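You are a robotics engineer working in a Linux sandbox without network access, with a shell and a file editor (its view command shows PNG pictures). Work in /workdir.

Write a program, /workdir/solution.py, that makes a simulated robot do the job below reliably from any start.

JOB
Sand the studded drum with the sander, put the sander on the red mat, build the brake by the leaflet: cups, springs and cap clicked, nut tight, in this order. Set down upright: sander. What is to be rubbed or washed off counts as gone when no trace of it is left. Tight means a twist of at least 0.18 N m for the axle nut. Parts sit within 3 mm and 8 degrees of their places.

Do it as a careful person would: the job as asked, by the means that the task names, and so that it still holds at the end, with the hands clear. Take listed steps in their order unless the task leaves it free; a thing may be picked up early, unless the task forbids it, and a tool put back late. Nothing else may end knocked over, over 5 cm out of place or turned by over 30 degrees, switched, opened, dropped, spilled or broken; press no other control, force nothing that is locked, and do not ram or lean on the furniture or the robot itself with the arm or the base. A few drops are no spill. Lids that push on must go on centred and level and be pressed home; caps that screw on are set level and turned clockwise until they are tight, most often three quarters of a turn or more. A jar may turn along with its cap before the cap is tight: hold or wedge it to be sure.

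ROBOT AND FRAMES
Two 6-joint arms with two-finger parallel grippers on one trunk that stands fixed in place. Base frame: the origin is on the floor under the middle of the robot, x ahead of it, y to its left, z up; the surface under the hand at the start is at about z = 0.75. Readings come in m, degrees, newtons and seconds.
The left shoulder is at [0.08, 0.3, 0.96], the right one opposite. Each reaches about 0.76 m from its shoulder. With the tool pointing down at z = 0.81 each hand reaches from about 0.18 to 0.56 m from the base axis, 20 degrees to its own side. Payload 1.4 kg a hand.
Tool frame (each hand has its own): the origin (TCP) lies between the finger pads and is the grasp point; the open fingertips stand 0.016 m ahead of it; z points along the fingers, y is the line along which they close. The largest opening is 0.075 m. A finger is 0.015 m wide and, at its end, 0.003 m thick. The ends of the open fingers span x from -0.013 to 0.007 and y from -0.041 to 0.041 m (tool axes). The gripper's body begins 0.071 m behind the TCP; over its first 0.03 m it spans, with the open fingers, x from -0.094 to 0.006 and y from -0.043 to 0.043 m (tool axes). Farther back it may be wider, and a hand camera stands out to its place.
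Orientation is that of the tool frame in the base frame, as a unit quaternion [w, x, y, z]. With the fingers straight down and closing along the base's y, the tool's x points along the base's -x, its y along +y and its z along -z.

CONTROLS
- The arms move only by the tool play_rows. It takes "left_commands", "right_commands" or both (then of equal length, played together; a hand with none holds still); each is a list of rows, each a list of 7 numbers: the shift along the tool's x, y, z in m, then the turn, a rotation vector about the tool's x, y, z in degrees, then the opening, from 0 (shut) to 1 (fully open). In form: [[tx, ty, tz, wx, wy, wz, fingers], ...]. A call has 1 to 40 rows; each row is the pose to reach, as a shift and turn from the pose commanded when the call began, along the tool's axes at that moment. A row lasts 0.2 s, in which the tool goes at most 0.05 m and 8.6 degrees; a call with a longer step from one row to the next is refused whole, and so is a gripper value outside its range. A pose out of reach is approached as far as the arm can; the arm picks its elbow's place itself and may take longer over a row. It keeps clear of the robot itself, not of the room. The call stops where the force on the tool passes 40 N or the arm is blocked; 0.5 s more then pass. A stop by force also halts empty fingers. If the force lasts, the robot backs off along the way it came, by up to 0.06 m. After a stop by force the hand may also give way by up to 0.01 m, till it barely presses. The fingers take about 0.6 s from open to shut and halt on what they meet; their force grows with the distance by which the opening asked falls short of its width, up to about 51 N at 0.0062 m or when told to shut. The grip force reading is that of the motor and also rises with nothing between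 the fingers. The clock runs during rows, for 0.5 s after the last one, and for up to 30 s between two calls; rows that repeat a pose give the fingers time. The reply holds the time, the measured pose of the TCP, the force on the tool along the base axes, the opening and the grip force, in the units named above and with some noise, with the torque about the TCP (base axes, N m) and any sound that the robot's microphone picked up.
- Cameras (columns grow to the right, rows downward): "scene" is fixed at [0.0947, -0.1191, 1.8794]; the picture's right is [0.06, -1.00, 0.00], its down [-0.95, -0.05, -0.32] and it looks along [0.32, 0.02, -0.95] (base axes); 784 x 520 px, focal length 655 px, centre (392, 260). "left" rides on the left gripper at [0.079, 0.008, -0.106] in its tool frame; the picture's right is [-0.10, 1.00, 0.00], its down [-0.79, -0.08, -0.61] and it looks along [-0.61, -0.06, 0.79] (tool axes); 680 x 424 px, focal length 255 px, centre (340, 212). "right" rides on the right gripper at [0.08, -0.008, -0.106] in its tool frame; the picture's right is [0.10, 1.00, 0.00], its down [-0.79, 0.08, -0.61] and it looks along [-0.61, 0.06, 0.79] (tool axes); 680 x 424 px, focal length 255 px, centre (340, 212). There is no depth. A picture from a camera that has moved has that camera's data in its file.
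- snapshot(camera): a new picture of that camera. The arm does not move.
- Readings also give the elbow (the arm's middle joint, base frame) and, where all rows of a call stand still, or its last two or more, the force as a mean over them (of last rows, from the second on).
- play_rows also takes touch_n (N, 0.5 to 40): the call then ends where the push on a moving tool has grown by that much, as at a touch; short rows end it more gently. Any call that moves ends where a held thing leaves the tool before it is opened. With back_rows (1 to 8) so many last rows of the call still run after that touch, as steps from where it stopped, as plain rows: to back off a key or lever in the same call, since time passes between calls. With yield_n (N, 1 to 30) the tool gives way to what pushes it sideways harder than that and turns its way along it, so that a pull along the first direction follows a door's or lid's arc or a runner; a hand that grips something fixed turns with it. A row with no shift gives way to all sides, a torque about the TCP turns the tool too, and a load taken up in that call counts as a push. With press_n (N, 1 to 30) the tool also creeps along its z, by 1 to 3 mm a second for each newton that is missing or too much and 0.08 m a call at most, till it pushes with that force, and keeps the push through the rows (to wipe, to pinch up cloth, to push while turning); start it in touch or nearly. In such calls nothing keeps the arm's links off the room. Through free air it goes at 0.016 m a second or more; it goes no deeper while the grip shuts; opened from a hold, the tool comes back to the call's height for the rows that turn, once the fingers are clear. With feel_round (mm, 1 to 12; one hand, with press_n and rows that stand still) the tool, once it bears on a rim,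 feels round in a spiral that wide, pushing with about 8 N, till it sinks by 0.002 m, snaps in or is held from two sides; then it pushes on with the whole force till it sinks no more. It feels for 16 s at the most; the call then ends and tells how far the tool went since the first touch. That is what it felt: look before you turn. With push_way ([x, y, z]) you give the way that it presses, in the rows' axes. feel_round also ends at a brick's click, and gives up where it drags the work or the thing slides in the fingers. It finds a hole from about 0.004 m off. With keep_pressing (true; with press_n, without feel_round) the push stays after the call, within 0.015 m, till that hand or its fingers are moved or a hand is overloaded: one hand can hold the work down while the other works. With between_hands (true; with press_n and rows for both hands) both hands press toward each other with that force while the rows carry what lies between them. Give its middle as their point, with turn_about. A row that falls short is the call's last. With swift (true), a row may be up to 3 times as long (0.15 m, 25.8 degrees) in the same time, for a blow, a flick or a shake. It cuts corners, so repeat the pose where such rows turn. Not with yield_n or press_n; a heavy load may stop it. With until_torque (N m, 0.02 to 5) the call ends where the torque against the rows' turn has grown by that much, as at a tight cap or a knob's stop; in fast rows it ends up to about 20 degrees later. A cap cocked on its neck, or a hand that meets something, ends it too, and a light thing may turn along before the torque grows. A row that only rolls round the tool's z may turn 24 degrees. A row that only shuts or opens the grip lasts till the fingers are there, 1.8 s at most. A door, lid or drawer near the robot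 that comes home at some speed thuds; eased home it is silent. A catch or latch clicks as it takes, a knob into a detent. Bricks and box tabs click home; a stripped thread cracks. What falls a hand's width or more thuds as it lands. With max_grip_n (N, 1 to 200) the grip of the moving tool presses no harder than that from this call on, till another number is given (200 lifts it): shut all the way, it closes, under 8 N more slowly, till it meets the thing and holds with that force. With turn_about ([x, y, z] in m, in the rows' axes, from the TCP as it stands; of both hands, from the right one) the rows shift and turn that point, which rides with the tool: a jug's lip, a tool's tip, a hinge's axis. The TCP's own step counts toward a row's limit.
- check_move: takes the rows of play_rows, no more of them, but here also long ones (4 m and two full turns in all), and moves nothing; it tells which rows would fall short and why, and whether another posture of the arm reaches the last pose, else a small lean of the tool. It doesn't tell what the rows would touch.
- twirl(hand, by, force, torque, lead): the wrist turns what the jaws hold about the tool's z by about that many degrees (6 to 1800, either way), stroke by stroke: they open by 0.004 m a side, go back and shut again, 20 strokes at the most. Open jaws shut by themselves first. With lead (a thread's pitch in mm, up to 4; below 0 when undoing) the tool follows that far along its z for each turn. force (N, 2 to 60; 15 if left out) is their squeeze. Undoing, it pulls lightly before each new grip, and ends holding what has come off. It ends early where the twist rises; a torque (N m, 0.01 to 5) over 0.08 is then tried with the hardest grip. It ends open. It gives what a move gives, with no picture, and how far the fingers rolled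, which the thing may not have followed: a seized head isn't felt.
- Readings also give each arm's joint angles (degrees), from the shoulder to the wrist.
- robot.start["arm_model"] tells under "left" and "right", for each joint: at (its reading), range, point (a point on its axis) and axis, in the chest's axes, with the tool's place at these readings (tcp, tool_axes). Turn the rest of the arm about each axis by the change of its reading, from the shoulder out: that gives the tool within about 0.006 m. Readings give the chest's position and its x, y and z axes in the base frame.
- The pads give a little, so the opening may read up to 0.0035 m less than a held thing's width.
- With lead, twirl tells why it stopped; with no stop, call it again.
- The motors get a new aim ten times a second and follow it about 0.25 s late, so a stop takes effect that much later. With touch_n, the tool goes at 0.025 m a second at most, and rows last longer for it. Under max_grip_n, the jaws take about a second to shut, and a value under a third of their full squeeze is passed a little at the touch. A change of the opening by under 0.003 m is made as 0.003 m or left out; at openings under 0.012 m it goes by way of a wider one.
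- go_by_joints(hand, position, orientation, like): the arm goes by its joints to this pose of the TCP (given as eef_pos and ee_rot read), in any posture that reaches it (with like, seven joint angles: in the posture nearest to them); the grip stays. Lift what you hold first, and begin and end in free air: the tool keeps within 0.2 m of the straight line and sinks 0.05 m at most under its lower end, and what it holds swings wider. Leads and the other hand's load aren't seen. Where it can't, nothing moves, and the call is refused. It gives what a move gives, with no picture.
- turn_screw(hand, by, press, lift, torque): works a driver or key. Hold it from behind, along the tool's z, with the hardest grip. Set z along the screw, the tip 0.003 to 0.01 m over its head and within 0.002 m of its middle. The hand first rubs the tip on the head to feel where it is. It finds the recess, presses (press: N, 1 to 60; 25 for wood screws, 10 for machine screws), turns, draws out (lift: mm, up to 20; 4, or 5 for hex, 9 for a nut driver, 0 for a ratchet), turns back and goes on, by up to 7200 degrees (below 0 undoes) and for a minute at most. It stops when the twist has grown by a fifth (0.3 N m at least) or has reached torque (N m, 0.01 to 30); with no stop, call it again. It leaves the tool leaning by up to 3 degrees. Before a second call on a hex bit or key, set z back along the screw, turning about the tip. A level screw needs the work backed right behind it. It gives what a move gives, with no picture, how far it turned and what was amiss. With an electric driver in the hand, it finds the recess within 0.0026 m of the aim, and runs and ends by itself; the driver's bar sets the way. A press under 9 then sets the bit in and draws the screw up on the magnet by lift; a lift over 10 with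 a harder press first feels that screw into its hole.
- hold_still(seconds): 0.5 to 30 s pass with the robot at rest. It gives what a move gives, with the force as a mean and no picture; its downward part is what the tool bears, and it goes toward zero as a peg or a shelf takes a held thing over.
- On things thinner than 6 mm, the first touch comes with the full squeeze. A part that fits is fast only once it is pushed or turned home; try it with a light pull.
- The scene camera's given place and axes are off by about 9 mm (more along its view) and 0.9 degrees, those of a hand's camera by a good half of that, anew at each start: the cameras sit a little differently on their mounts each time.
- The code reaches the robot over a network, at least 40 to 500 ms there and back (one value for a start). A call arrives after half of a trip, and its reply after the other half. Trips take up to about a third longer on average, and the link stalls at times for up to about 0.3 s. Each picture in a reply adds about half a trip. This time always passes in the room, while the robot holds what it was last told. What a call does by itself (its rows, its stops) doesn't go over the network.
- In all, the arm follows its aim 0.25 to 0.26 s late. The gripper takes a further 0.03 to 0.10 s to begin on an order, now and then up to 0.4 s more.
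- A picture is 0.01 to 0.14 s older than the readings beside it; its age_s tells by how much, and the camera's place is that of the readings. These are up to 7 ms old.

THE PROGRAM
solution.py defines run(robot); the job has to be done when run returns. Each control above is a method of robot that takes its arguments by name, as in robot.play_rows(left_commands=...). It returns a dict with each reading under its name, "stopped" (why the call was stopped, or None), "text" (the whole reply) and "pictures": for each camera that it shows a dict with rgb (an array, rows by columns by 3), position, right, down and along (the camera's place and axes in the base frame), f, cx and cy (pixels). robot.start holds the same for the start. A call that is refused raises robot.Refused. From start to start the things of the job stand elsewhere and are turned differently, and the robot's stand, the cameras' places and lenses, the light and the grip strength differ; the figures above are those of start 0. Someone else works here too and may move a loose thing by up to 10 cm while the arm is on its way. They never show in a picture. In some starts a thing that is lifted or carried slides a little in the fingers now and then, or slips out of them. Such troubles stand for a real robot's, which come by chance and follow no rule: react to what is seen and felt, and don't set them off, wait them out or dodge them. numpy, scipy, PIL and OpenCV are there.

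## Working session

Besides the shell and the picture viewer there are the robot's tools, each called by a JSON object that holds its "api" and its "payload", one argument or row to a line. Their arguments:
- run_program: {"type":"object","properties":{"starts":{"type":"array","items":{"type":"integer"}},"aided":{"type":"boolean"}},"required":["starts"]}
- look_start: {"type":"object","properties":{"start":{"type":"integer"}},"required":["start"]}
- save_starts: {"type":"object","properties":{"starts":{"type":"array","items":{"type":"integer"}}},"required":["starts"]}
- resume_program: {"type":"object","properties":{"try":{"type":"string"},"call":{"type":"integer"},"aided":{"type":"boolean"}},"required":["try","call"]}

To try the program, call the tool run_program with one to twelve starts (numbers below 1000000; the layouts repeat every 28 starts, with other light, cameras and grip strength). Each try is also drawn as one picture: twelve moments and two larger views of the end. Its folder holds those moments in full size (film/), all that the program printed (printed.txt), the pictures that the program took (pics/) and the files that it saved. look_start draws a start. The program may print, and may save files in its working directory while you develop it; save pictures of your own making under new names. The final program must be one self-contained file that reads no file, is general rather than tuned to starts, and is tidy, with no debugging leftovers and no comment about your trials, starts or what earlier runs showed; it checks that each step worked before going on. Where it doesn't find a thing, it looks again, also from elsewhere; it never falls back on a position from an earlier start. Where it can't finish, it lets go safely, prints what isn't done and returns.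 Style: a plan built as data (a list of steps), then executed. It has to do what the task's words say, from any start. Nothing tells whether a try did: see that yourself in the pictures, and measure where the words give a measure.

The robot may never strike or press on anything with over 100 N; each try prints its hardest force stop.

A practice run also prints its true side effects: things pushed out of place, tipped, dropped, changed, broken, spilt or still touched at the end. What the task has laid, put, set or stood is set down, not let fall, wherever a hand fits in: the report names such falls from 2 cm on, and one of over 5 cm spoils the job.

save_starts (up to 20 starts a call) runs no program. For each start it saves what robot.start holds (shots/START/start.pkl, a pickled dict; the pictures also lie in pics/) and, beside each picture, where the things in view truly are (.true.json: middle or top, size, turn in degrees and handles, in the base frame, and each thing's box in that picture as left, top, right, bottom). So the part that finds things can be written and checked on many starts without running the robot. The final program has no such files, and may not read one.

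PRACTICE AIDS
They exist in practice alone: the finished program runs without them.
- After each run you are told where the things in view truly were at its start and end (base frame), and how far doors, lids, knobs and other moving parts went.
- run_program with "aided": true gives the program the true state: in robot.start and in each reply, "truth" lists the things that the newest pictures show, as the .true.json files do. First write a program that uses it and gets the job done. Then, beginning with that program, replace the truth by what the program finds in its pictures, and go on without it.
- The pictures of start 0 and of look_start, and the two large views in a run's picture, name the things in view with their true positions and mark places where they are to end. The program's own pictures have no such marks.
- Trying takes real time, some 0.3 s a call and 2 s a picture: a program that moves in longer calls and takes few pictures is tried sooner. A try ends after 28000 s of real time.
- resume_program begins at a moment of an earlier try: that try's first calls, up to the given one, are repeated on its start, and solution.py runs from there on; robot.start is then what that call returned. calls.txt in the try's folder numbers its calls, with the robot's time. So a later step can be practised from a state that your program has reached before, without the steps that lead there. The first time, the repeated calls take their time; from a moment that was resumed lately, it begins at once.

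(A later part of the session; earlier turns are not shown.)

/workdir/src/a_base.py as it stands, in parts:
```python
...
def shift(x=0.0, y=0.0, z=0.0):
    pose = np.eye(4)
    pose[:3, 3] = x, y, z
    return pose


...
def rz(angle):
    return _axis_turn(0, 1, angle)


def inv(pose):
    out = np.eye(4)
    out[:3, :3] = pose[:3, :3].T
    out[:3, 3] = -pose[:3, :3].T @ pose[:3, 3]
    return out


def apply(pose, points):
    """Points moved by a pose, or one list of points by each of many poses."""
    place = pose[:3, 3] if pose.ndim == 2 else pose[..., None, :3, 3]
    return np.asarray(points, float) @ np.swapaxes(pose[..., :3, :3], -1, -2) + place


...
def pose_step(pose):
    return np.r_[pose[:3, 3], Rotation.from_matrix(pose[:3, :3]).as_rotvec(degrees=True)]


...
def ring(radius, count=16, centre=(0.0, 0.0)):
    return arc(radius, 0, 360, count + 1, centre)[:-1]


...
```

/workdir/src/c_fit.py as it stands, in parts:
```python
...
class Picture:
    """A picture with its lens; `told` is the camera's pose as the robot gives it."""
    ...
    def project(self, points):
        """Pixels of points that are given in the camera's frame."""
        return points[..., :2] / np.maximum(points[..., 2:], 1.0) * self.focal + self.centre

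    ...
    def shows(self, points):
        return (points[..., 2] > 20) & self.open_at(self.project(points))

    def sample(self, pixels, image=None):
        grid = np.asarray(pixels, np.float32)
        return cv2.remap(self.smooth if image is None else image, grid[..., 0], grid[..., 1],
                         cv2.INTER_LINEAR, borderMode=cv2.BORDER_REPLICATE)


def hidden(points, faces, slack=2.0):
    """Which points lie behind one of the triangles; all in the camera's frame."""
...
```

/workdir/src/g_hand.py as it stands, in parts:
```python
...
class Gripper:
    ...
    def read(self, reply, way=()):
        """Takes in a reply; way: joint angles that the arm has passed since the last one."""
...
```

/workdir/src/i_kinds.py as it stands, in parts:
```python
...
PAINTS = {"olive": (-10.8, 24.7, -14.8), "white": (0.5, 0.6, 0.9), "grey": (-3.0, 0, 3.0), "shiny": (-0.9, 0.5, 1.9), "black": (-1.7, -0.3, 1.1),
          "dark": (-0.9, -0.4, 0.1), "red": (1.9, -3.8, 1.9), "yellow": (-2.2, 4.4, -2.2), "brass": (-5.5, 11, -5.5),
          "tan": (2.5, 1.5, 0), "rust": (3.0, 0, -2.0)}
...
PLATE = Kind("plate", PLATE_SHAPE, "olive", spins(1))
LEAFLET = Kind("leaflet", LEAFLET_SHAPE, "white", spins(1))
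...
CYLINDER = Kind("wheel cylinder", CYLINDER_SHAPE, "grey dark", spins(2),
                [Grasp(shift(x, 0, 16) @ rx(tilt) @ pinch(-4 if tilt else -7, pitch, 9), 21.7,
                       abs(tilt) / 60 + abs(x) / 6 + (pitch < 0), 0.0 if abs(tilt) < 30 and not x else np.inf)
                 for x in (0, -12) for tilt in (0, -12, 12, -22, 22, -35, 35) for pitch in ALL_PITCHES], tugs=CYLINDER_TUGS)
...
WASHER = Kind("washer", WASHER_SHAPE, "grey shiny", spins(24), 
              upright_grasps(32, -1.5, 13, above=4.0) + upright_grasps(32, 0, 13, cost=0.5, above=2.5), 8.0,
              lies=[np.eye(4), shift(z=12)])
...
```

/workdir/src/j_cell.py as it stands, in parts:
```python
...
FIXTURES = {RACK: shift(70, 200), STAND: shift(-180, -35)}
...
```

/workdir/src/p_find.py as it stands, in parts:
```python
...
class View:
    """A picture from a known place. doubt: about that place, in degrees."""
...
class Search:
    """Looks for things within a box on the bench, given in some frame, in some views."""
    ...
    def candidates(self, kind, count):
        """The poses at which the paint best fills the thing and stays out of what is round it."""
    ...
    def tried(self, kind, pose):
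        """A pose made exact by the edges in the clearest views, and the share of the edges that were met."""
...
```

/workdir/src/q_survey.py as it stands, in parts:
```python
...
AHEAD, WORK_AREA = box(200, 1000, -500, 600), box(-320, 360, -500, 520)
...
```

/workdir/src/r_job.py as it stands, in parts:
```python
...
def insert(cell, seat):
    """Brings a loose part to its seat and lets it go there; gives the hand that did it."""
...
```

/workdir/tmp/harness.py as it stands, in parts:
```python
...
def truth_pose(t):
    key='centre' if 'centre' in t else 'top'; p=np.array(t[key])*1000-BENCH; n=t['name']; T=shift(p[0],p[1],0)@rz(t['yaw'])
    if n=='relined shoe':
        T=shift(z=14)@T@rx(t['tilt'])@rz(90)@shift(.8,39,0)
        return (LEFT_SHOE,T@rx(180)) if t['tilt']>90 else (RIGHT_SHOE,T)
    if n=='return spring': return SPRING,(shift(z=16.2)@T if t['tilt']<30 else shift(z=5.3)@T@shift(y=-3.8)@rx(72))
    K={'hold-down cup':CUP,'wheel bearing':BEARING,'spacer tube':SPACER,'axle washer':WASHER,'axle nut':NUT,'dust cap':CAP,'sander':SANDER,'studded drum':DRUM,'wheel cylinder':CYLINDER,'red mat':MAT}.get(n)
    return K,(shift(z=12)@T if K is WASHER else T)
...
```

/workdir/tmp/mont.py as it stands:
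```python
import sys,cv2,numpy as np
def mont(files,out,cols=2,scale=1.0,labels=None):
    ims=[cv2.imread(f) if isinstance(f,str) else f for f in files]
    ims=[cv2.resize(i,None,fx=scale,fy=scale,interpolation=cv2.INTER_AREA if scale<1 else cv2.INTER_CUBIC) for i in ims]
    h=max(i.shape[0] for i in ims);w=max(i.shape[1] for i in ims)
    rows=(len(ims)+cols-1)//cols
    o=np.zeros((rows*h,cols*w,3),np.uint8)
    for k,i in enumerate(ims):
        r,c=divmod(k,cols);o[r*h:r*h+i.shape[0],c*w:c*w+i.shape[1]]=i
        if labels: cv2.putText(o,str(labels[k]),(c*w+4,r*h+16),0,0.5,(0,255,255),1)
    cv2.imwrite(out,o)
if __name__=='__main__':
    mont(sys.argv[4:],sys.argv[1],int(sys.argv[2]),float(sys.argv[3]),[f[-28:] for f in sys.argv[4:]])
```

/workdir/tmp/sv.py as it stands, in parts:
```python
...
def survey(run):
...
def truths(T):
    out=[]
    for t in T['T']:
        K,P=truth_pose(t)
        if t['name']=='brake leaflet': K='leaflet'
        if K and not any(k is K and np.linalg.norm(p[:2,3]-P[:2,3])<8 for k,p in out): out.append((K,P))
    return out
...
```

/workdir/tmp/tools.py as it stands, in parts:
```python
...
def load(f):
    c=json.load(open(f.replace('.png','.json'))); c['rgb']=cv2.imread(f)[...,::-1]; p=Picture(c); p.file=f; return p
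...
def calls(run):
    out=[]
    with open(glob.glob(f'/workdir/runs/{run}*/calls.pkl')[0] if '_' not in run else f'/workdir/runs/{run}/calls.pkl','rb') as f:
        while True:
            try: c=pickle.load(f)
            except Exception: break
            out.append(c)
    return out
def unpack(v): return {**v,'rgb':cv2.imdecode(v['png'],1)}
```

```bash
cd /workdir; cat tmp/sv.py; cat tmp/tf.py; cat tmp/lg; cat tmp/tools.py; for s in 1 2 4 5 7 16 23 24; do echo "== $s"; grep -h "FAILED\|END" runs/060_start$s/log.txt | cut -c1-200 | head -12; done
```

```text
from tools import *
def survey(run):
    V=[]; last=None; cal=[]
    for name,kw,r in calls(run):
        if name in('snapshot','start'): last=r
        if name=='view':
            p=Picture(unpack(last['pictures'][kw['side']])); V.append(dict(kw,pic=p))
        if name=='cal': cal.append(dict(kw,pic=Picture(unpack(last['pictures'][kw['side']]))))
        if name=='truth': T=kw
    return V,cal,T
STARTS=[1,5,8,22,4,10,13,16,19,25,26,9]
exec(open('tmp/harness.py').read().split('def truth_pose')[1].split('def save_state')[0].join(['def truth_pose','']))
def truths(T):
    out=[]
    for t in T['T']:
        K,P=truth_pose(t)
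        if t['name']=='brake leaflet': K='leaflet'
        if K and not any(k is K and np.linalg.norm(p[:2,3]-P[:2,3])<8 for k,p in out): out.append((K,P))
    return out
def cover(pic,eye,faces):
    m=np.zeros(pic.rgb.shape[:2],np.uint8); f=apply(inv(eye),faces); f=f[(f[...,2]>5).all(1)]
    for t in pic.project(f).clip(-5000,5000).round().astype(np.int32): cv2.fillConvexPoly(m,t,1)
    return cv2.dilate(m,np.ones((9,9),np.uint8))
from sv import *
from types import SimpleNamespace as NS
LOG=lambda *a:None
ORDER=[[LEAFLET],[DRUM],[MAT],[SANDER],[RIGHT_SHOE,LEFT_SHOE],'other',[CAP],[BEARING],[BEARING],[CYLINDER],[SPACER],[WASHER],[SPRING],[SPRING],[NUT],[CUP],[CUP]]
def test(s,verbose=False):
    V,cal,T=survey(f'057_start{s}'); tr=truths(T); t0=time.time()
    tr=[(LEAFLET,p@rz(90)) if k=='leaflet' else (k,p) for k,p in tr]+[(RACK,T['plate']@shift(70,200))]
    P=T['plate']; S=Search(P,box(-320,360,-500,520),[View(v['pic'],v['eye'],v['hiders']) for v in V if v['tag'] in('survey','scene')],[NS(kind=PLATE,pose=P),NS(kind=RACK,pose=P@shift(70,200)),NS(kind=STAND,pose=P@shift(-180,-35))]); out=[]
    for kinds in ORDER:
        if kinds=='other': kinds=[RIGHT_SHOE if k is LEFT_SHOE else LEFT_SHOE]
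        m,k,p=S.find(kinds); S.note(k,p)
        if k is LEAFLET: out.append(str(pose_step(inv(P)@p)[[0,1,5]].round()))
        c=[(np.linalg.norm(apply(p,k.middle)-apply(q,k.middle)),min(np.linalg.norm(pose_step(inv(p@u)@q)[3:]) for u in k.turns)) for K,q in tr if K is k]
        d,a=min(c) if c else (-1,0); bad=d>12 or a>20
        out.append(f"{k.name[-6:]}:{m:.1f}"+(f"!{d:.0f}/{a:.0f}{S.last}" if bad else f"/{d:.0f}"))
    print(s,f'{time.time()-t0:.0f}s',*out,flush=True)
if __name__=='__main__':
    for s in eval(sys.argv[1]): test(s)
#!/bin/bash
# tmp/lg run_start from to [grep] [width]
cd /workdir; awk -v a=$2 -v b=$3 '{match($0,/^\[[0-9]+\]/); n=substr($0,2,RLENGTH-2)+0} n>=a && n<=b' runs/${1%_*}_start${1#*_}/log.txt | grep -v '   T' | grep -E "${4:-.}" | sed -E 's/\.0,/,/g; s/\.0\]/]/g; s/  */ /g; s/\[ /[/g; s/\. / /g; s/, /,/g; s/wheel //g' | cut -c1-${5:-150}
import sys,json,glob,pickle,os,time
import numpy as np,cv2
sys.path.insert(0,'/workdir/tmp')
from mont import mont
np.set_printoptions(precision=2,suppress=True,linewidth=200)
G={}
for f in sorted(glob.glob('/workdir/src/[a-z]_*.py')): exec(compile(open(f).read(),f,'exec'),globals())
def load(f):
    c=json.load(open(f.replace('.png','.json'))); c['rgb']=cv2.imread(f)[...,::-1]; p=Picture(c); p.file=f; return p
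def overlay(pic,items,zoom=3,crop=None,flip=True,margin=20,col=None,vis=True):
    """items: list of (shape,pose in camera)"""
    faces=[apply(p,s.faces) for s,p in items]
    px=[]
    for k,(s,p) in enumerate(items):
        i=s.edges(inv(p)[:3,3]); P=apply(p,s.points[i]); P=P[P[:,2]>10]
        if vis: P=P[~hidden(P,np.concatenate(faces),2.5)]
        px.append(pic.project(P))
    if crop is None:
        a=px[0] if len(px[0]) else np.array([[340,212.]]); crop=[*(np.maximum(a.min(0)-margin,0)).astype(int),*np.minimum(a.max(0)+margin,pic.size).astype(int)]
    x0,y0,x1,y1=crop
    if x1<=x0+2 or y1<=y0+2: x0,y0,x1,y1=0,0,*pic.size
    im=cv2.resize(pic.rgb[y0:y1,x0:x1,::-1],None,fx=zoom,fy=zoom,interpolation=cv2.INTER_CUBIC)
    cols=[(0,255,0),(255,0,255),(255,255,0),(0,200,255),(255,100,0)]
    for k,a in enumerate(px):
        for q in a: cv2.circle(im,tuple((((q-[x0,y0]+0.5)*zoom-0.5)*16).round().astype(int).tolist()),10 if zoom<5 else 16,cols[k%5],-1,cv2.LINE_AA,4)
    return np.ascontiguousarray(im[::-1,::-1]) if flip else im
def finger_blind(pic,side):
    g=cv2.GaussianBlur(pic.rgb,(0,0),1).astype(int)
    m=np.zeros(g.shape[:2],np.uint8)
    for poly in ([[270,175],[282,200],[280,424],[100,424],[110,310]],[[412,165],[398,190],[400,424],[580,424],[580,300]]):
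        poly=np.array(poly)
        if side=='right': poly[:,0]=679-poly[:,0]
        cv2.fillPoly(m,[poly],1)
    m[310:]=1
    pic.blind=m
def read_pose(r,side):
    q=r[side+'_ee_rot']; T=np.eye(4); T[:3,:3]=Rotation.from_quat([*q[1:],q[0]]).as_matrix(); T[:3,3]=np.array(r[side+'_eef_pos'])*1000-BENCH; return T
def snaps(run,tag=None):
    L=pickle.load(open(f'runs/{run}/log.pkl','rb')); out=[]; last=L[0]['r']
    for l in L:
        if l['kind']=='snap':
            p=Picture(l['pic']); p.side=l['side']; p.tag=l['tag']; p.r=last; p.l=l
            if tag is None or l['tag']==tag: out.append(p)
        else: last=l['r']
    return out
def show(p,crop=None,zoom=1,flip=True,gamma=1):
    im=p.rgb[...,::-1]
    if crop is not None: im=im[crop[1]:crop[3],crop[0]:crop[2]]
    if gamma!=1: im=(255*(im/255.)**gamma).astype(np.uint8)
    if flip: im=im[::-1,::-1]
    return cv2.resize(im,None,fx=zoom,fy=zoom,interpolation=cv2.INTER_CUBIC)
def calls(run):
    out=[]
    with open(glob.glob(f'/workdir/runs/{run}*/calls.pkl')[0] if '_' not in run else f'/workdir/runs/{run}/calls.pkl','rb') as f:
        while True:
            try: c=pickle.load(f)
            except Exception: break
            out.append(c)
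    return out
def unpack(v): return {**v,'rgb':cv2.imdecode(v['png'],1)}
== 1
[560] FAILED click the near spring in the spring was out of reach and has been drawn nearer fit:2631 insert:2614 fetch:1632 tug:1586
[574] FAILED click the near spring in the spring is not where it should be fit:2631 insert:2614 fetch:1634 take:1591 grip:1567
[587] FAILED click the near spring in the spring is not where it should be fit:2631 insert:2614 fetch:1634 take:1591 grip:1567
[600] FAILED click the near spring in the spring is not where it should be fit:2631 insert:2614 fetch:1634 take:1591 grip:1567
[617] FAILED click the near spring in the spring was out of reach and has been drawn nearer fit:2631 insert:2614 fetch:1632 tug:1586
[806] FAILED lower the drum over the shoes the drum is not where it should be fit_drum:2670 take_drum:2144
[862] FAILED lower the drum over the shoes the drum is nowhere to be seen seek:2481
[865] FAILED lower the drum over the shoes the drum is not where it should be fit_drum:2670 take_drum:2144
[894] FAILED lower the drum over the shoes the drum is not where it should be fit_drum:2664 bring_drum_near:2655 slide_drum:1993 grip:1567
[950] FAILED lower the drum over the shoes the drum is not where it should be fit_drum:2670 take_drum:2144
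[1245] FAILED press the outer bearing into the hub no good hold on the bearing fit:2631 insert:2614 fetch:1639
[1600] END ok
== 2
[151] FAILED put the sander on the red mat the red mat is not where it should be put_sander_on_mat:2582
[159] FAILED put the sander on the red mat the red mat is not where it should be put_sander_on_mat:2582
[167] FAILED put the sander on the red mat the red mat is not where it should be put_sander_on_mat:2582
[175] FAILED put the sander on the red mat the red mat is not where it should be put_sander_on_mat:2582
[183] FAILED put the sander on the red mat the red mat is not where it should be put_sander_on_mat:2582
[191] FAILED put the sander on the red mat the red mat is not where it should be put_sander_on_mat:2582
[191] END failed 2 the red mat is not where it should be
== 4
[114] FAILED find the things the wheel cylinder is nowhere to be seen survey:2551 seek:2481
[229] FAILED find the things the drum is nowhere to be seen survey:2551 seek:2481
[344] FAILED find the things the drum is nowhere to be seen survey:2551 seek:2481
[457] FAILED find the things the drum is nowhere to be seen survey:2551 seek:2481
[778] FAILED click the right cup on the cup is not where it should be fit:2631 insert:2614 fetch:1634 take:1591 grip:1567
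[870] FAILED click the right cup on the cup is not in its seat fit:2645
[878] FAILED click the right cup on the cup is not where it should be fit:2631 insert:2614 fetch:1634 take:1591 grip:1564 close_on:1549
[931] FAILED click the right cup on the cup is nowhere to be seen seek:2481
[942] FAILED click the right cup on the cup is not where it should be fit:2631 insert:2616 run:1750 enter:1719 approach:1706 travel:1325 move:1334 follow:925 play:877 check_hold:893
[996] FAILED click the right cup on the cup is nowhere to be seen seek:2481
[996] END failed 6 the cup is nowhere to be seen
== 5
[172] FAILED set the wheel cylinder in its pocket the wheel cylinder is not where it should be fit:2631 insert:2616 run:1750 enter:1719 approach:1706 travel:1325 move:1334 follow:925 play:877 check_ho
[226] FAILED set the wheel cylinder in its pocket the wheel cylinder is nowhere to be seen seek:2481
[228] FAILED set the wheel cylinder in its pocket the wheel cylinder is not where it should be fit:2631 insert:2614 fetch:1634 take:1591 grip:1564 close_on:1546
[280] FAILED set the wheel cylinder in its pocket the wheel cylinder is nowhere to be seen seek:2481
[282] FAILED set the wheel cylinder in its pocket the wheel cylinder is not where it should be fit:2631 insert:2614 fetch:1634 take:1591 grip:1564 close_on:1546
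[334] FAILED set the wheel cylinder in its pocket the wheel cylinder is nowhere to be seen seek:2481
[334] END failed 3 the wheel cylinder is nowhere to be seen
== 7
[185] FAILED lay the right shoe on its pins the right shoe is not where it should be fit:2631 insert:2614 fetch:1634 take:1591 grip:1564 close_on:1546
[193] FAILED lay the right shoe on its pins the right shoe is not where it should be fit:2631 insert:2614 fetch:1634 take:1591 grip:1564 close_on:1546
[201] FAILED lay the right shoe on its pins the right shoe is not where it should be fit:2631 insert:2614 fetch:1634 take:1591 grip:1564 close_on:1546
[209] FAILED lay the right shoe on its pins the right shoe is not where it should be fit:2631 insert:2614 fetch:1634 take:1591 grip:1564 close_on:1546
[217] FAILED lay the right shoe on its pins the right shoe is not where it should be fit:2631 insert:2614 fetch:1634 take:1591 grip:1564 close_on:1546
[225] FAILED lay the right shoe on its pins the right shoe is not where it should be fit:2631 insert:2614 fetch:1634 take:1591 grip:1564 close_on:1546
[225] END failed 4 the right shoe is not where it should be
== 16
[194] FAILED set the wheel cylinder in its pocket no hand can get at the wheel cylinder fit:2631 insert:2614 fetch:1632 tug:1575 best_hold:1450
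[196] FAILED set the wheel cylinder in its pocket no hand can get at the wheel cylinder fit:2631 insert:2614 fetch:1632 tug:1575 best_hold:1450
[198] FAILED set the wheel cylinder in its pocket no hand can get at the wheel cylinder fit:2631 insert:2614 fetch:1632 tug:1575 best_hold:1450
[200] FAILED set the wheel cylinder in its pocket no hand can get at the wheel cylinder fit:2631 insert:2614 fetch:1632 tug:1575 best_hold:1450
[202] FAILED set the wheel cylinder in its pocket no hand can get at the wheel cylinder fit:2631 insert:2614 fetch:1632 tug:1575 best_hold:1450
[204] FAILED set the wheel cylinder in its pocket no hand can get at the wheel cylinder fit:2631 insert:2614 fetch:1632 tug:1575 best_hold:1450
[204] END failed 3 no hand can get at the wheel cylinder
== 23
[291] FAILED click the right cup on the cup is not in its seat fit:2645
[294] FAILED click the right cup on no good hold on the cup fit:2631 insert:2614 fetch:1639
[296] FAILED click the right cup on no good hold on the cup fit:2631 insert:2614 fetch:1639
[298] FAILED click the right cup on no good hold on the cup fit:2631 insert:2614 fetch:1639
[300] FAILED click the right cup on no good hold on the cup fit:2631 insert:2614 fetch:1639
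[302] FAILED click the right cup on no good hold on the cup fit:2631 insert:2614 fetch:1639
[302] END failed 6 no good hold on the cup
== 24
[109] FAILED find the things the drum is nowhere to be seen survey:2551 seek:2481
[219] FAILED find the things the drum is nowhere to be seen survey:2551 seek:2481
[551] FAILED click the right cup on no hand can get at the cup fit:2637 press:1789 best_hold:1450
[554] FAILED click the right cup on no hand can get at the cup fit:2637 press:1789 best_hold:1450
[557] FAILED click the right cup on no hand can get at the cup fit:2637 press:1789 best_hold:1450
[560] FAILED click the right cup on no hand can get at the cup fit:2637 press:1789 best_hold:1450
[563] FAILED click the right cup on no hand can get at the cup fit:2637 press:1789 best_hold:1450
[566] FAILED click the right cup on no hand can get at the cup fit:2637 press:1789 best_hold:1450
[566] END failed 6 no hand can get at the cup
```

```bash
cd /workdir; cat tmp/ov.py; tmp/lg 060_2 135 160; tmp/lg 060_7 175 194; python tmp/ov.py 060_start2 151,159 && cp tmp/m1.png tmp/m2.png; python tmp/ov.py 060_start7 185,193
```

```text
import sys
from tools import *
def ov(run,ns=None,cols=4,size=300,which=-1,margin=25,out='tmp/m1.png',dots=True):
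    C=calls(run); ims=[]; last=None
    for name,kw,r in C:
        if name=='snapshot': last=r
        if name=='overlay' and (ns is None or kw['n'] in ns):
            im=unpack(last['pictures'][kw['side']])['rgb'][...,::-1]; px=kw['px']
            k=[i for i,n in enumerate(kw['names']) if n!='plate' and len(px[i])] or [0]
            a=px[k[0]] if len(px[k[0]]) else np.array([[340,212.]]); a=a.clip(0,[680,424]); c=(a.min(0)+a.max(0))/2; r=np.ptp(a,axis=0).max()/2+margin; z=size/(2*r)
            M=np.array([[-1/z,0,c[0]+r],[0,-1/z,c[1]+r]]); o=cv2.warpAffine(im.copy(),M,(size,size),flags=cv2.INTER_CUBIC|cv2.WARP_INVERSE_MAP)
            o=(255*(o/255.)**.8).astype(np.uint8)
            for i,p in enumerate(px if dots else []):
                for q in p: cv2.circle(o,tuple(((c+r-q)*z*16).round().astype(int).tolist()),9,[(0,255,0),(255,0,255),(255,255,0),(0,200,255)][i%4],-1,cv2.LINE_AA,4)
            cv2.putText(o,str(kw['n'])+('' if kw['good'] else ' BAD'),(3,14),0,.5,(0,255,255),1); ims.append(o)
    mont(ims,out,min(cols,len(ims)))
if __name__=='__main__':
    run=sys.argv[1] if sys.argv[1]!='-' else sorted(os.listdir('runs'))[-1]
    ov(run,[int(x) for x in sys.argv[2].split(',')] if len(sys.argv)>2 else None,**eval('dict('+(sys.argv[3] if len(sys.argv)>3 else '')+')'))
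[136] look r drum:0.53/222 sander:0.72/158 f0.79 s2.4 
[139] rubbed None T[460,-136,48]/-71/0
[141] look r drum:0.62/260 f0.79 s2.2 
[141] tint [3,-3,-7,-99,-99,-99,-99,10] [36,36,36,0,0,0,0,36]
[143] look r drum:0.60/298 f0.77 s3.6 
[143] tint [-99,-99,-99,0,63,8,11,8] [0,0,0,36,36,36,36,10]
[143] rub 202.5 21.7 18 0 90
[145] look r drum:0.59/383 sander:0.67/158 f0.83 s5.2 
[147] rubbed None T[460,-136,48]/-71/0
[149] look r drum:0.76/34 f0.81 s1.6 
[149] tint [3] [36]
[149] saved before 2 149
[149] STEP 2 put the sander on the red mat t 185.0 cpu 39.4
[149] route sander 1.2 1 r1@[412 -170 138]:0.0 r1@[251 -225 5]:1.2
[151] look r red mat:0.81/100 f0.35 s1.1 BAD
[151] look r red mat:0.81/100 f0.34 s1.1 BAD
[151] FAILED put the sander on the red mat the red mat is not where it should be put_sander_on_mat:2582
[155] look r plate:0.70/561 f0.77 s2.1 
[157] look s plate:0.61/622 f0.61 s0.3 
[157] seek 0 red mat 2.35 [-183.6 -341.5 -0 ] [(0.8,0.77),(0.49,0.12)]
[157] route sander 1.2 1 r1@[267 -588 184]:0.0 r1@[253 -223 5]:1.2
[159] look r red mat:0.81/96 f0.34 s0.9 BAD
[159] look r red mat:0.81/96 f0.34 s0.8 BAD
[159] FAILED put the sander on the red mat the red mat is not where it should be put_sander_on_mat:2582
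[178] sink [-1.5 0 ] 3.0 [-2.3 0.8 1.9] [0.3 -0 -0.1] [-0.3 0.1 3.7] T[599,71,60]/89/8 
[182] look l plate:0.69/576 cylinder:0.72/112 f0.58 s3.6 
[182] sits True [0.5 0.7 0.2] T[601,70,59]/90/0
[182] saved before 4 182
[182] STEP 4 lay the right shoe on its pins t 504.3 cpu 38.9
[182] route right shoe 1.5 1 l52@[451 163 14]:1.0 l52@[543 69 60]:0.5
[185] look l right shoe:0.65/350 f0.27 s1.4 BAD
[185] look l right shoe:0.65/350 f0.27 s1.4 BAD
[185] FAILED lay the right shoe on its pins the right shoe is not where it should be fit:2631 insert:2614 fetch:1634 take:1591 grip:1564 close_on:1546
[189] look l plate:0.69/610 f0.79 s1.5 
[191] look s plate:0.68/811 f0.68 s0.5 
[191] seek 0 right shoe 1.86 [-93.6 92.4 14 ] [(0.56,0.65),(0.4,0.41),(0.38,0.39)]
[191] route right shoe 1.5 1 l52@[450 161 14]:1.0 l52@[544 68 60]:0.5
[193] look l right shoe:0.64/358 f0.30 s1.5 BAD
[193] look l right shoe:0.65/358 f0.30 s1.5 BAD
[193] FAILED lay the right shoe on its pins the right shoe is not where it should be fit:2631 insert:2614 fetch:1634 take:1591 grip:1564 close_on:1546
```

```bash
cd /workdir; for s in 1 2 4 5 7 16 23 24; do echo "== $s"; tmp/lg 060_$s 0 125 "seek" 200 | awk '{printf "%s%s:%s ", $3, ($4=="wheel"||$4=="red"||$4=="right"||$4=="left")?$4 $5:$4, ($4=="wheel"||$4=="red"||$4=="right"||$4=="left")?$6:$5} END{print ""}'; done; tmp/lg 060_4 0 460 "cylinder" 200; tmp/lg 060_1 790 960 "drum|stud|slide|plan" 150 | head -70
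```

```text
== 1
0leaflet:1.89 0drum:1.57 0redmat:2.39 0sander:1.87 0rightshoe:1.65 0leftshoe:1.49 0cap:1.75 0bearing:2.04 0bearing:1.99 0spacer:1.83 0washer:2.19 0spring:2.22 0spring:2.06 0nut:1.76 0cup:1.78 0cup:1.51 0cylinder:1.63 1drum:1.12 1leftshoe:1.59 1cup:1.80 2drum:1.06 3drum:1.50 
== 2
0leaflet:1.79 0drum:1.60 0redmat:2.19 0sander:2.00 0leftshoe:1.75 0rightshoe:1.63 0cap:1.79 0bearing:1.97 0bearing:1.84 0spacer:1.95 0washer:2.12 0spring:2.17 0spring:2.15 0nut:1.70 0cup:2.30 0cup:1.83 0cylinder:1.24 1drum:1.58 1cylinder:1.74 
== 4
0leaflet:2.01 0drum:0.98 0redmat:2.36 0sander:1.86 0leftshoe:1.82 0rightshoe:1.79 0cap:1.81 0bearing:2.07 0bearing:1.78 0spacer:1.76 0washer:2.00 0spring:2.12 0spring:1.95 0nut:1.90 0cup:2.26 0cup:1.90 0cylinder:0.79 1drum:0.77 1cylinder:1.25 2drum:1.20 2cylinder:0.92 3drum:1.41 3cylinder:0.87 findthe:things 
== 5
0leaflet:2.03 0drum:1.13 0redmat:2.21 0sander:1.92 0rightshoe:1.66 0leftshoe:1.65 0cap:1.87 0bearing:2.04 0bearing:2.02 0spacer:1.90 0washer:2.18 0spring:2.07 0spring:1.95 0nut:1.74 0cup:2.20 0cup:1.82 0cylinder:1.76 1drum:1.55 
== 7
0leaflet:1.95 0drum:1.64 0redmat:2.39 0sander:1.97 0leftshoe:1.85 0rightshoe:1.65 0cap:1.68 0bearing:2.10 0bearing:1.96 0spacer:1.93 0washer:2.18 0spring:2.20 0spring:2.17 0nut:1.97 0cup:1.75 0cup:1.61 0cylinder:1.71 
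== 16
0leaflet:2.02 0drum:1.41 0redmat:2.35 0sander:1.83 0rightshoe:1.81 0leftshoe:1.73 0cap:1.80 0bearing:2.03 0bearing:1.94 0spacer:1.79 0washer:1.89 0spring:2.27 0spring:2.19 0nut:1.85 0cup:2.23 0cup:1.83 0cylinder:1.01 1drum:1.49 1cylinder:1.01 2drum:1.42 2cylinder:0.92 3cylinder:1.12 
== 23
0leaflet:1.98 0drum:1.48 0redmat:2.29 0sander:1.86 0leftshoe:1.79 0rightshoe:1.73 0cap:1.75 0bearing:1.93 0bearing:1.89 0spacer:1.75 0washer:1.99 0spring:2.09 0spring:1.81 0nut:2.00 0cup:2.17 0cup:2.11 0cylinder:1.66 1drum:1.53 
== 24
0leaflet:2.01 0drum:1.01 0redmat:2.34 0sander:1.92 0leftshoe:1.99 0rightshoe:1.78 0cap:1.74 0bearing:2.16 0bearing:2.09 0spacer:1.89 0washer:2.08 0spring:2.11 0spring:2.10 0nut:1.92 0cup:2.28 0cup:2.10 0cylinder:1.67 1drum:1.06 2drum:1.02 3drum:1.07 findthe:things 
[62] seek 0 cylinder 0.79 [-277 -140.6 0 ] [(0.41,0.19),(0.37,0.19),(0.4,0.11)]
[68] seek 1 cylinder 1.25 [-118.7 -431.1 0 ] [(0.26,0.5),(0.25,0.36),(0.28,0.31)]
[91] seek 2 cylinder 0.92 [-58.7 392.4 0 ] [(0.3,0.31),(0.32,0.22),(0.27,0.23)]
[114] seek 3 cylinder 0.87 [-56.8 384.3 0.1] [(0.31,0.28),(0.3,0.26),(0.31,0.24)]
[114] FAILED find the things the cylinder is nowhere to be seen survey:2551 seek:2481
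[174] seek 0 cylinder 0.76 [-282.6 -153.7 0 ] [(0.42,0.17),(0.5,0.11),(0.43,0.09)]
[183] seek 1 cylinder 0.89 [147 -210.5 0 ] [(0.4,0.25),(0.41,0.16),(0.34,0.16)]
[206] seek 2 cylinder 0.97 [-7.2 -86.8 0.1] [(0.36,0.31),(0.4,0.28),(0.41,0.16)]
[229] seek 3 cylinder 0.92 [146.7 -210.5 0 ] [(0.41,0.26),(0.41,0.2),(0.39,0.17)]
[289] seek 0 cylinder 0.80 [-282.6 -157.1 0 ] [(0.41,0.2),(0.5,0.11),(0.43,0.09)]
[298] seek 1 cylinder 0.76 [143.8 -221.8 0 ] [(0.37,0.19),(0.39,0.15),(0.31,0.19)]
[321] seek 2 cylinder 0.91 [-27.7 -87.3 0 ] [(0.35,0.28),(0.38,0.19),(0.39,0.16)]
[344] seek 3 cylinder 0.91 [-28.8 -90.8 -0.1] [(0.33,0.29),(0.37,0.2),(0.4,0.17)]
[404] seek 0 cylinder 0.76 [-280 -145.2 -0 ] [(0.4,0.18),(0.39,0.13),(0.38,0.13)]
[411] seek 1 cylinder 0.75 [-34.2 -124 0 ] [(0.33,0.21),(0.31,0.18),(0.33,0.16)]
[434] seek 2 cylinder 0.77 [-1.8 -90.4 0 ] [(0.33,0.22),(0.41,0.15),(0.31,0.16)]
[457] seek 3 cylinder 0.87 [-54.3 390.3 0 ] [(0.3,0.28),(0.35,0.22),(0.32,0.18)]
[791] look l drum:0.58/308 f0.81 s2.5 
[801] stud [-13.3 -0.7 -7.4 0.9 -1.8 0.3] 9.0
[803] look r drum:0.56/331 f0.39 s2.5 BAD
[803] look r drum:0.56/332 f0.39 s1.4 BAD
[806] FAILED lower the drum over the shoes the drum is not where it should be fit_drum:2670 take_drum:2144
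[816] seek 0 drum 1.56 [-61.2 -216.7 -0 ] [(0.24,0.66),(0.26,0.19),(0.25,0.15)]
[820] seek 1 drum 1.02 [-61.3 -216.3 -0.1] [(0.27,0.38),(0.28,0.12),(0.26,0.06)]
[841] seek 2 drum 0.65 [-282 -357.5 0 ] [(0.24,0.2),(0.3,0.1),(0.23,0.07)]
[862] seek 3 drum 0.49 [-264.6 -342.9 -0 ] [(0.22,0.14),(0.28,0.09),(0.22,0.05)]
[862] FAILED lower the drum over the shoes the drum is nowhere to be seen seek:2481
[862] carry plan 5.3 [-60.5 -215 -0.2] 38.6 [21 18] 50
[865] look l drum:0.30/265 f0.78 s10.9 BAD
[865] look l drum:0.33/267 f0.78 s8.6 BAD
[865] FAILED lower the drum over the shoes the drum is not where it should be fit_drum:2670 take_drum:2144
[873] seek 0 drum 1.53 [15.1 -269.4 0 ] [(0.27,0.63),(0.28,0.35),(0.24,0.23)]
[877] seek 1 drum 1.55 [14.3 -268.3 -0 ] [(0.29,0.63),(0.26,0.36),(0.27,0.22)]
[877] carry plan 4.0 [-50 -215 -0.2] 53.7 [22 17] 40
[880] look l drum:0.54/157 f0.83 s1.1 
[882] look l drum:0.62/141 f0.83 s2.6 
[893] took drum left off [-1.7 -0.3 -0.9 0 -0.1 -0.1] opening 60.0 [0.1 -0.3 -0.3]
[894] FAILED lower the drum over the shoes the drum is not where it should be fit_drum:2664 bring_drum_near:2655 slide_drum:1993 grip:1567
[902] seek 0 drum 1.58 [14.1 -269.5 -0 ] [(0.26,0.66),(0.24,0.36),(0.24,0.24)]
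[906] seek 1 drum 1.56 [13.8 -268.8 -0 ] [(0.28,0.64),(0.25,0.37),(0.27,0.23)]
[906] carry plan 4.0 [-50 -215 -0.2] 54.1 [22 17] 40
[909] look l drum:0.59/256 f0.83 s1.6 
[911] look l drum:0.60/151 f0.82 s1.9 
[920] took drum left off [2.9 -0 -0.6 0.1 0.8 0.3] opening 54.0 [3 -2.8 0.5]
[920] slide 6.0 [-80.3 -20.5 -0 0 -0 17.3] [3 -2.8 0.5] T[560,-197,48]/-142/0
[921] slide 5.0 [-71.2 -8.3 -0 0 0 8.2] [7.1 -4.3 0.1] T[552,-188,48]/-134/0
[922] slide 4.1 [-61.3 -0.5 -0 0 0 1.1] [9.6 -5.7 -0.2] T[545,-181,48]/-128/0
[923] slide 4.4 [-55 0 -0 0 0 0.5] [8.3 -6.3 0.1] T[539,-176,48]/-127/0
[924] slide 4.5 [-47.4 -0.1 -0 0 0 0.3] [7.1 -4.9 -0.3] T[534,-172,48]/-127/0
[925] slide 4.7 [-40.6 0 -0 0 0 0.3] [7.6 -5 0.1] T[528,-168,48]/-127/0
[926] slide 4.6 [-32.1 0.2 -0 0 0 -0 ] [8.2 -5.5 -0.4] T[522,-163,48]/-127/0
[927] slide 4.7 [-24.7 -0.3 -0 0 0 -0.1] [8 -5.4 -0.9] T[516,-159,48]/-127/0
[928] slide 4.9 [-17.5 -0.2 -0 0 0 -0.2] [7.5 -5.2 0 ] T[510,-154,48]/-127/0
[929] slide 4.9 [-9.8 -0.4 -0 0 0 -0.3] [7.4 -4.1 -0.1] T[504,-150,48]/-127/0
[930] slide 5.7 [-5.6 0.1 -0 0 0 -0.1] [7.7 -5.2 0.1] T[501,-148,48]/-127/0
[935] look l drum:0.56/264 f0.83 s2.5 
[935] carry plan 3.9 [-45.4 -217.4 0 ] 49.9 [22 17] 40
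[937] look l drum:0.58/344 f0.82 s4.6 
[939] look l drum:0.57/297 f0.78 s3.8 
[945] stud [-0.8 -0.4 1.1 -0.1 -0.4 0 ] 9.2
[947] look r drum:0.53/342 f0.39 s3.0 BAD
[947] look r drum:0.55/341 f0.39 s2.4 BAD
[950] FAILED lower the drum over the shoes the drum is not where it should be fit_drum:2670 take_drum:2144
[959] seek 0 drum 1.55 [-45.3 -220.1 -0 ] [(0.24,0.66),(0.26,0.37),(0.25,0.23)]
```

```bash
cd /workdir; cat > tmp/vw.py <<'E'
from tools import *
from types import SimpleNamespace as NS
exec(open('tmp/harness.py').read().split('def truth_pose')[1].split('def save_state')[0].join(['def truth_pose','']))
LOG=lambda *a:None
def views(run,a=0,b=10**9):
    V=[];last=None;n=0;T=[]
    for name,kw,r in calls(run):
        if name not in('view','overlay','start'): n+=1
        if name=='snapshot': last=r; side=kw['camera']
        if n>b: break
        if n>=a and isinstance(r,dict) and r.get('truth') and name=='snapshot': T+=r['truth']
        if name=='view' and n>=a:
            v=View(Picture(unpack(last['pictures'][side])),kw['eye'],kw['hiders'],kw['doubt']); v.n=n; v.side=side; V.append(v)
    out=[]
    for t in T[::-1]:
        K,P=truth_pose(t)
        if t['name']=='brake leaflet': K=LEAFLET; P=P@rz(90)
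        if K and not any(k is K and np.linalg.norm(p[:2,3]-P[:2,3])<8 for k,p in out): out.append((K,P))
    return V,out
def plate_of(tr): return next(p for k,p in tr if k is WASHER)@rz(90)@shift(180,35,-12)
def crops(V,kind,pose,size=200,out='tmp/m1.png',cols=6,r=45):
    ims=[]
    for v in V:
        c=apply(inv(v.eye)@pose,kind.middle)
        if not v.picture.shows(c[None])[0]: continue
        p=v.picture.project(c); R=r*v.picture.focal/c[2]; z=size/(2*R)
        o=cv2.warpAffine(v.picture.rgb[...,::-1].copy(),np.array([[1/z,0,p[0]-R],[0,1/z,p[1]-R]]),(size,size),flags=cv2.INTER_CUBIC|cv2.WARP_INVERSE_MAP)
        cv2.putText(o,f'{v.n}{v.side[0]} {R:.0f}',(3,14),0,.5,(0,255,255),1); ims.append(o)
    mont(ims[:18],out,min(cols,len(ims)))
E
OMP_NUM_THREADS=1 python - <<'E'
import sys; sys.path.insert(0,'tmp')
from vw import *
V,tr=views('060_start4',38,114); P=plate_of(tr)
c=next(p for k,p in tr if k is CYLINDER); print(pose_step(inv(P)@c),len(V))
crops(V,CYLINDER,c)
E
```

```text
[-205.  204.    0.    0.    0.    3.] 37
```

View /workdir/tmp/m1.png

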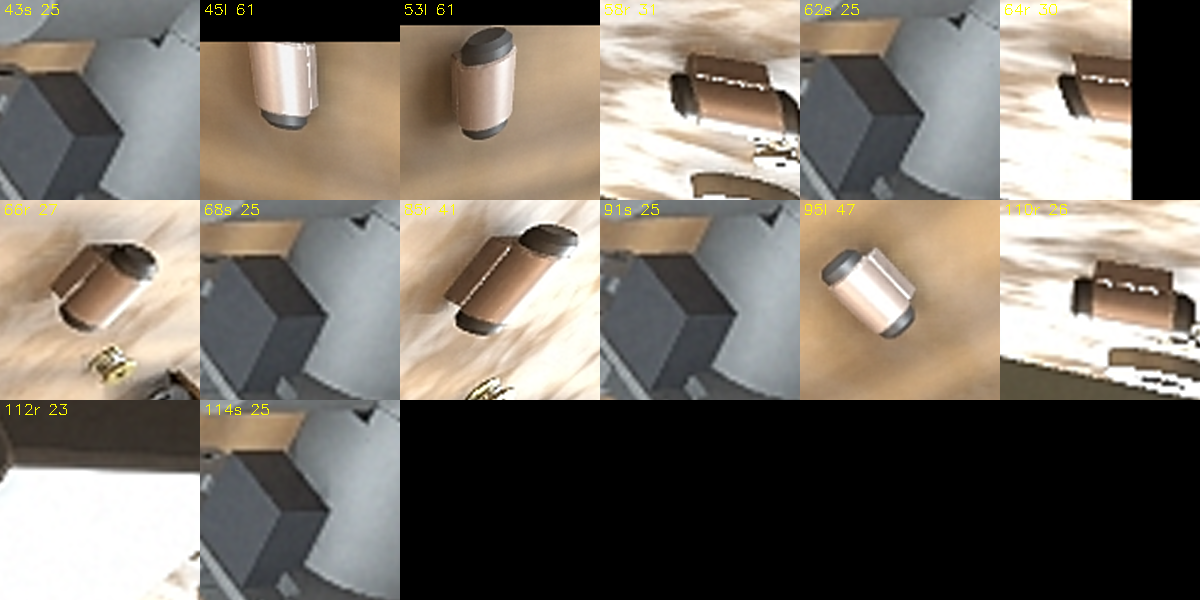

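```bash
cd /workdir; ls shots/4 shots/4/pics; OMP_NUM_THREADS=1 python - <<'E'
import sys; sys.path.insert(0,'tmp')
from tools import *
names=['wheel cylinder','spacer tube','dust cap','axle nut','hold-down cup','return spring','studded drum']
rows=[]
for n in names:
  row=[]
  for s in range(28):
    best=None
    for cam in('scene','left','right'):
        T=json.load(open(glob.glob(f'shots/{s}/pics/*{cam}.true.json')[0])); T=T if isinstance(T,list) else T.get('things',T)
        for t in T:
            if t['name']==n and 'box' in t:
                l,tp,r,b=t['box']; im=cv2.imread(glob.glob(f'shots/{s}/pics/*{cam}.png')[0])
                if l>0 and tp>0 and r<im.shape[1]-1 and b<im.shape[0]-1:
                    a=max(r-l,b-tp)
                    if best is None or a>best[0]: best=(a,im[int(tp):int(b)+1,int(l):int(r)+1])
    row.append(cv2.resize(best[1],(50,50),interpolation=cv2.INTER_CUBIC) if best else np.zeros((50,50,3),np.uint8))
  rows.append(np.hstack(row))
cv2.imwrite('tmp/m1.png',np.vstack(rows))
E
```

```text
shots/4:
pics
start.pkl

shots/4/pics:
000_left.json
000_left.png
000_left.true.json
000_right.json
000_right.png
000_right.true.json
000_scene.json
000_scene.png
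000_scene.true.json
```

View /workdir/tmp/m1.png

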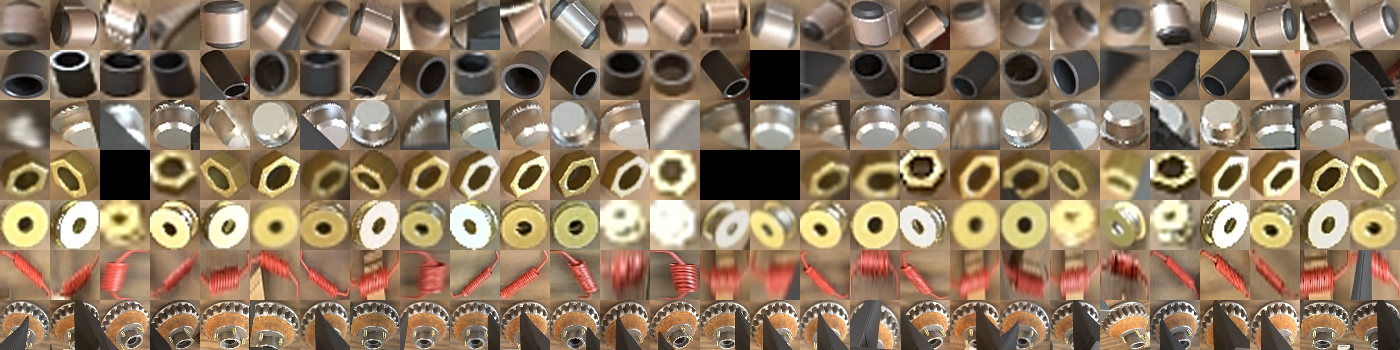

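```bash
cd /workdir; OMP_NUM_THREADS=1 python - <<'E'
import sys; sys.path.insert(0,'tmp')
from vw import *
import sv
D=[];B=[]
sets=[]
for s in (1,2,4,5,7,16,23,24):
    V,tr=views(f'060_start{s}',38,66); sets.append((s,V,tr))
for s in (8,22,10,13,19,25,26,9):
    V,cal,T=sv.survey(f'057_start{s}'); tr=[(k,p) for k,p in map(truth_pose,T['T']) if k]
    sets.append((s,[View(v['pic'],v['eye'],v['hiders']) for v in V if v['tag'] in('survey','scene')],tr))
for s,V,tr in sets:
    P=plate_of(tr); c=next(p for k,p in tr if k is CYLINDER)
    S=Search(P,WORK_AREA,V,[]); o=[]
    pts=np.array([[x,10.5*np.sin(a),16+10.5*np.cos(a)] for x in np.linspace(-9,9,7) for a in np.linspace(-1.6,1.6,9)])
    for v in S.views:
        seen=apply(inv(v.eye)@c,pts); px=v.picture.project(seen)
        ok=v.picture.shows(seen)&~hidden(seen,apply(inv(v.eye)@c,CYLINDER.shape.faces),1)&(v.picture.sample(px[None],np.uint8(v.open))[0]>0)
        r=np.c_[ring(42,40),np.zeros(40)]; sb=apply(inv(v.eye)@c,r); pb=v.picture.project(sb); kb=v.picture.shows(sb)&(v.picture.sample(pb[None],np.uint8(v.open))[0]>0)
        if ok.sum()>15 and kb.sum()>10 and seen[:,2].mean()<v.picture.focal*1.3:
            col=v.picture.sample(px[None],v.colours.astype(np.float32))[0][ok]; b=v.picture.sample(pb[None],v.colours.astype(np.float32))[0][kb]
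            D.append(col-np.median(b,0)); B.append(b-np.median(b,0)); d=np.median(D[-1],0); o.append(f'({d@[1,-2,1]:.2f},{d[2]-d[0]:.2f},{d.mean():.2f})')
    print(s,*o)
D=np.concatenate(D);B=np.concatenate(B); M=np.array([[1,-2,1],[-1,0,1],[1/3,1/3,1/3]]).T
print(np.percentile(D@M,[10,25,50,75,90],axis=0)); print(np.percentile(B@M,[5,25,50,75,95],axis=0))
E
```

```text
1 (0.15,0.24,0.10) (0.14,0.20,0.10) (0.09,0.09,0.07)
2 (0.07,0.24,-0.00) (0.09,0.28,0.20)
4 (0.06,0.39,0.12) (0.03,0.06,0.03)
5 (0.09,0.17,0.32) (0.09,0.23,0.41) (0.10,0.18,0.32)
7 (0.09,0.20,0.23) (0.10,0.23,0.28)
16 (0.03,0.05,-0.07) (0.06,0.11,0.01)
23 (0.08,0.18,0.36) (0.06,0.06,0.04)
24 (0.12,0.23,0.10)
8
22 (0.07,0.13,0.29)
10
13 (0.11,0.16,0.15) (0.05,-0.01,-0.05) (0.01,-0.05,-0.08)
19 (0.09,0.09,0.15) (0.10,0.18,0.28)
25 (0.03,0.05,0.11) (0.09,0.16,0.15) (0.09,0.15,0.10)
26
9
[[ 0.01 -0.01 -0.18]
 [ 0.05  0.06 -0.01]
 [ 0.08  0.17  0.15]
 [ 0.1   0.23  0.33]
 [ 0.12  0.28  0.45]]
[[-0.04 -0.09 -0.2 ]
 [-0.01 -0.04 -0.08]
 [ 0.   -0.    0.  ]
 [ 0.02  0.03  0.07]
 [ 0.06  0.11  0.19]]
```

```bash
cd /workdir; cat > tmp/sets.py <<'E'
from vw import *
import sv
def sets(a=(1,2,4,5,7,16,23,24),b=(8,22,10,13,19,25,26,9)):
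    for s in a:
        V,tr=views(f'060_start{s}',38,63); yield s,V,tr
    for s in b:
        V,cal,T=sv.survey(f'057_start{s}'); tr=[(k,p) for k,p in sv.truths(T)]
        tr=[(LEAFLET,p@rz(90)) if k=='leaflet' else (globals()[next(n for n,v in vars(sv).items() if v is k and n.isupper())],p) for k,p in tr]
        yield s,[View(v['pic'],v['eye'],v['hiders']) for v in V if v['tag'] in('survey','scene')],tr
E
OMP_NUM_THREADS=1 python - <<'E'
import sys; sys.path.insert(0,'tmp')
from sets import *
PAINTS['copper']=(4.5,-14,9.5); PAINTS['c2']=(7,-18,11); PAINTS['c3']=(2,-9,7)
for s,V,tr in sets():
    P=plate_of(tr); c=next(p for k,p in tr if k is CYLINDER)
    S=Search(P,WORK_AREA,V,[NS(kind=PLATE,pose=P)]+[NS(kind=k,pose=p) for k,p in tr if k is not CYLINDER]+[NS(kind=k,pose=P@p) for k,p in FIXTURES.items()]); o=[]
    for paint in('grey dark','copper','copper dark','c2 dark','c3 dark'):
        CYLINDER.paint=paint; C=S.candidates(CYLINDER,12)
        d=[np.linalg.norm((p-c)[:2,3]) for _,p in C]
        o.append(f'{max([a for (a,_),e in zip(C,d) if e<10],default=0):.2f}/{max([a for (a,_),e in zip(C,d) if e>25],default=0):.2f}')
    print(s,*o,f'{S.tried(CYLINDER,c)[0]:.2f}',flush=True)
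E
```

```text
1 0.34/0.32 0.59/0.43 0.58/0.43 0.59/0.42 0.51/0.41 0.65
2 0.00/0.49 0.55/0.43 0.36/0.44 0.49/0.44 0.35/0.47 0.69
4 0.00/0.41 0.00/0.45 0.35/0.45 0.38/0.46 0.34/0.44 0.45
5 0.43/0.40 0.59/0.41 0.54/0.40 0.52/0.41 0.53/0.40 0.67
7 0.36/0.40 0.47/0.42 0.48/0.42 0.48/0.43 0.45/0.36 0.70
16 0.00/0.41 0.00/0.49 0.00/0.45 0.00/0.45 0.00/0.44 0.67
23 0.38/0.37 0.53/0.40 0.48/0.38 0.49/0.39 0.48/0.37 0.64
24 0.39/0.38 0.50/0.46 0.49/0.47 0.50/0.46 0.49/0.46 0.63
8 0.30/0.40 0.45/0.38 0.37/0.40 0.37/0.41 0.36/0.40 0.63
22 0.31/0.32 0.46/0.44 0.45/0.43 0.46/0.43 0.40/0.36 0.70
10 0.00/0.48 0.38/0.52 0.38/0.48 0.37/0.47 0.37/0.48 0.68
13 0.36/0.29 0.52/0.47 0.53/0.46 0.55/0.47 0.49/0.38 0.67
19 0.37/0.33 0.49/0.42 0.47/0.41 0.48/0.41 0.46/0.35 0.59
25 0.33/0.28 0.42/0.44 0.41/0.44 0.41/0.45 0.42/0.37 0.64
26 0.00/0.29 0.36/0.43 0.30/0.42 0.31/0.43 0.26/0.36 0.69
9 0.00/0.33 0.37/0.45 0.00/0.45 0.00/0.45 0.00/0.42 0.69
```

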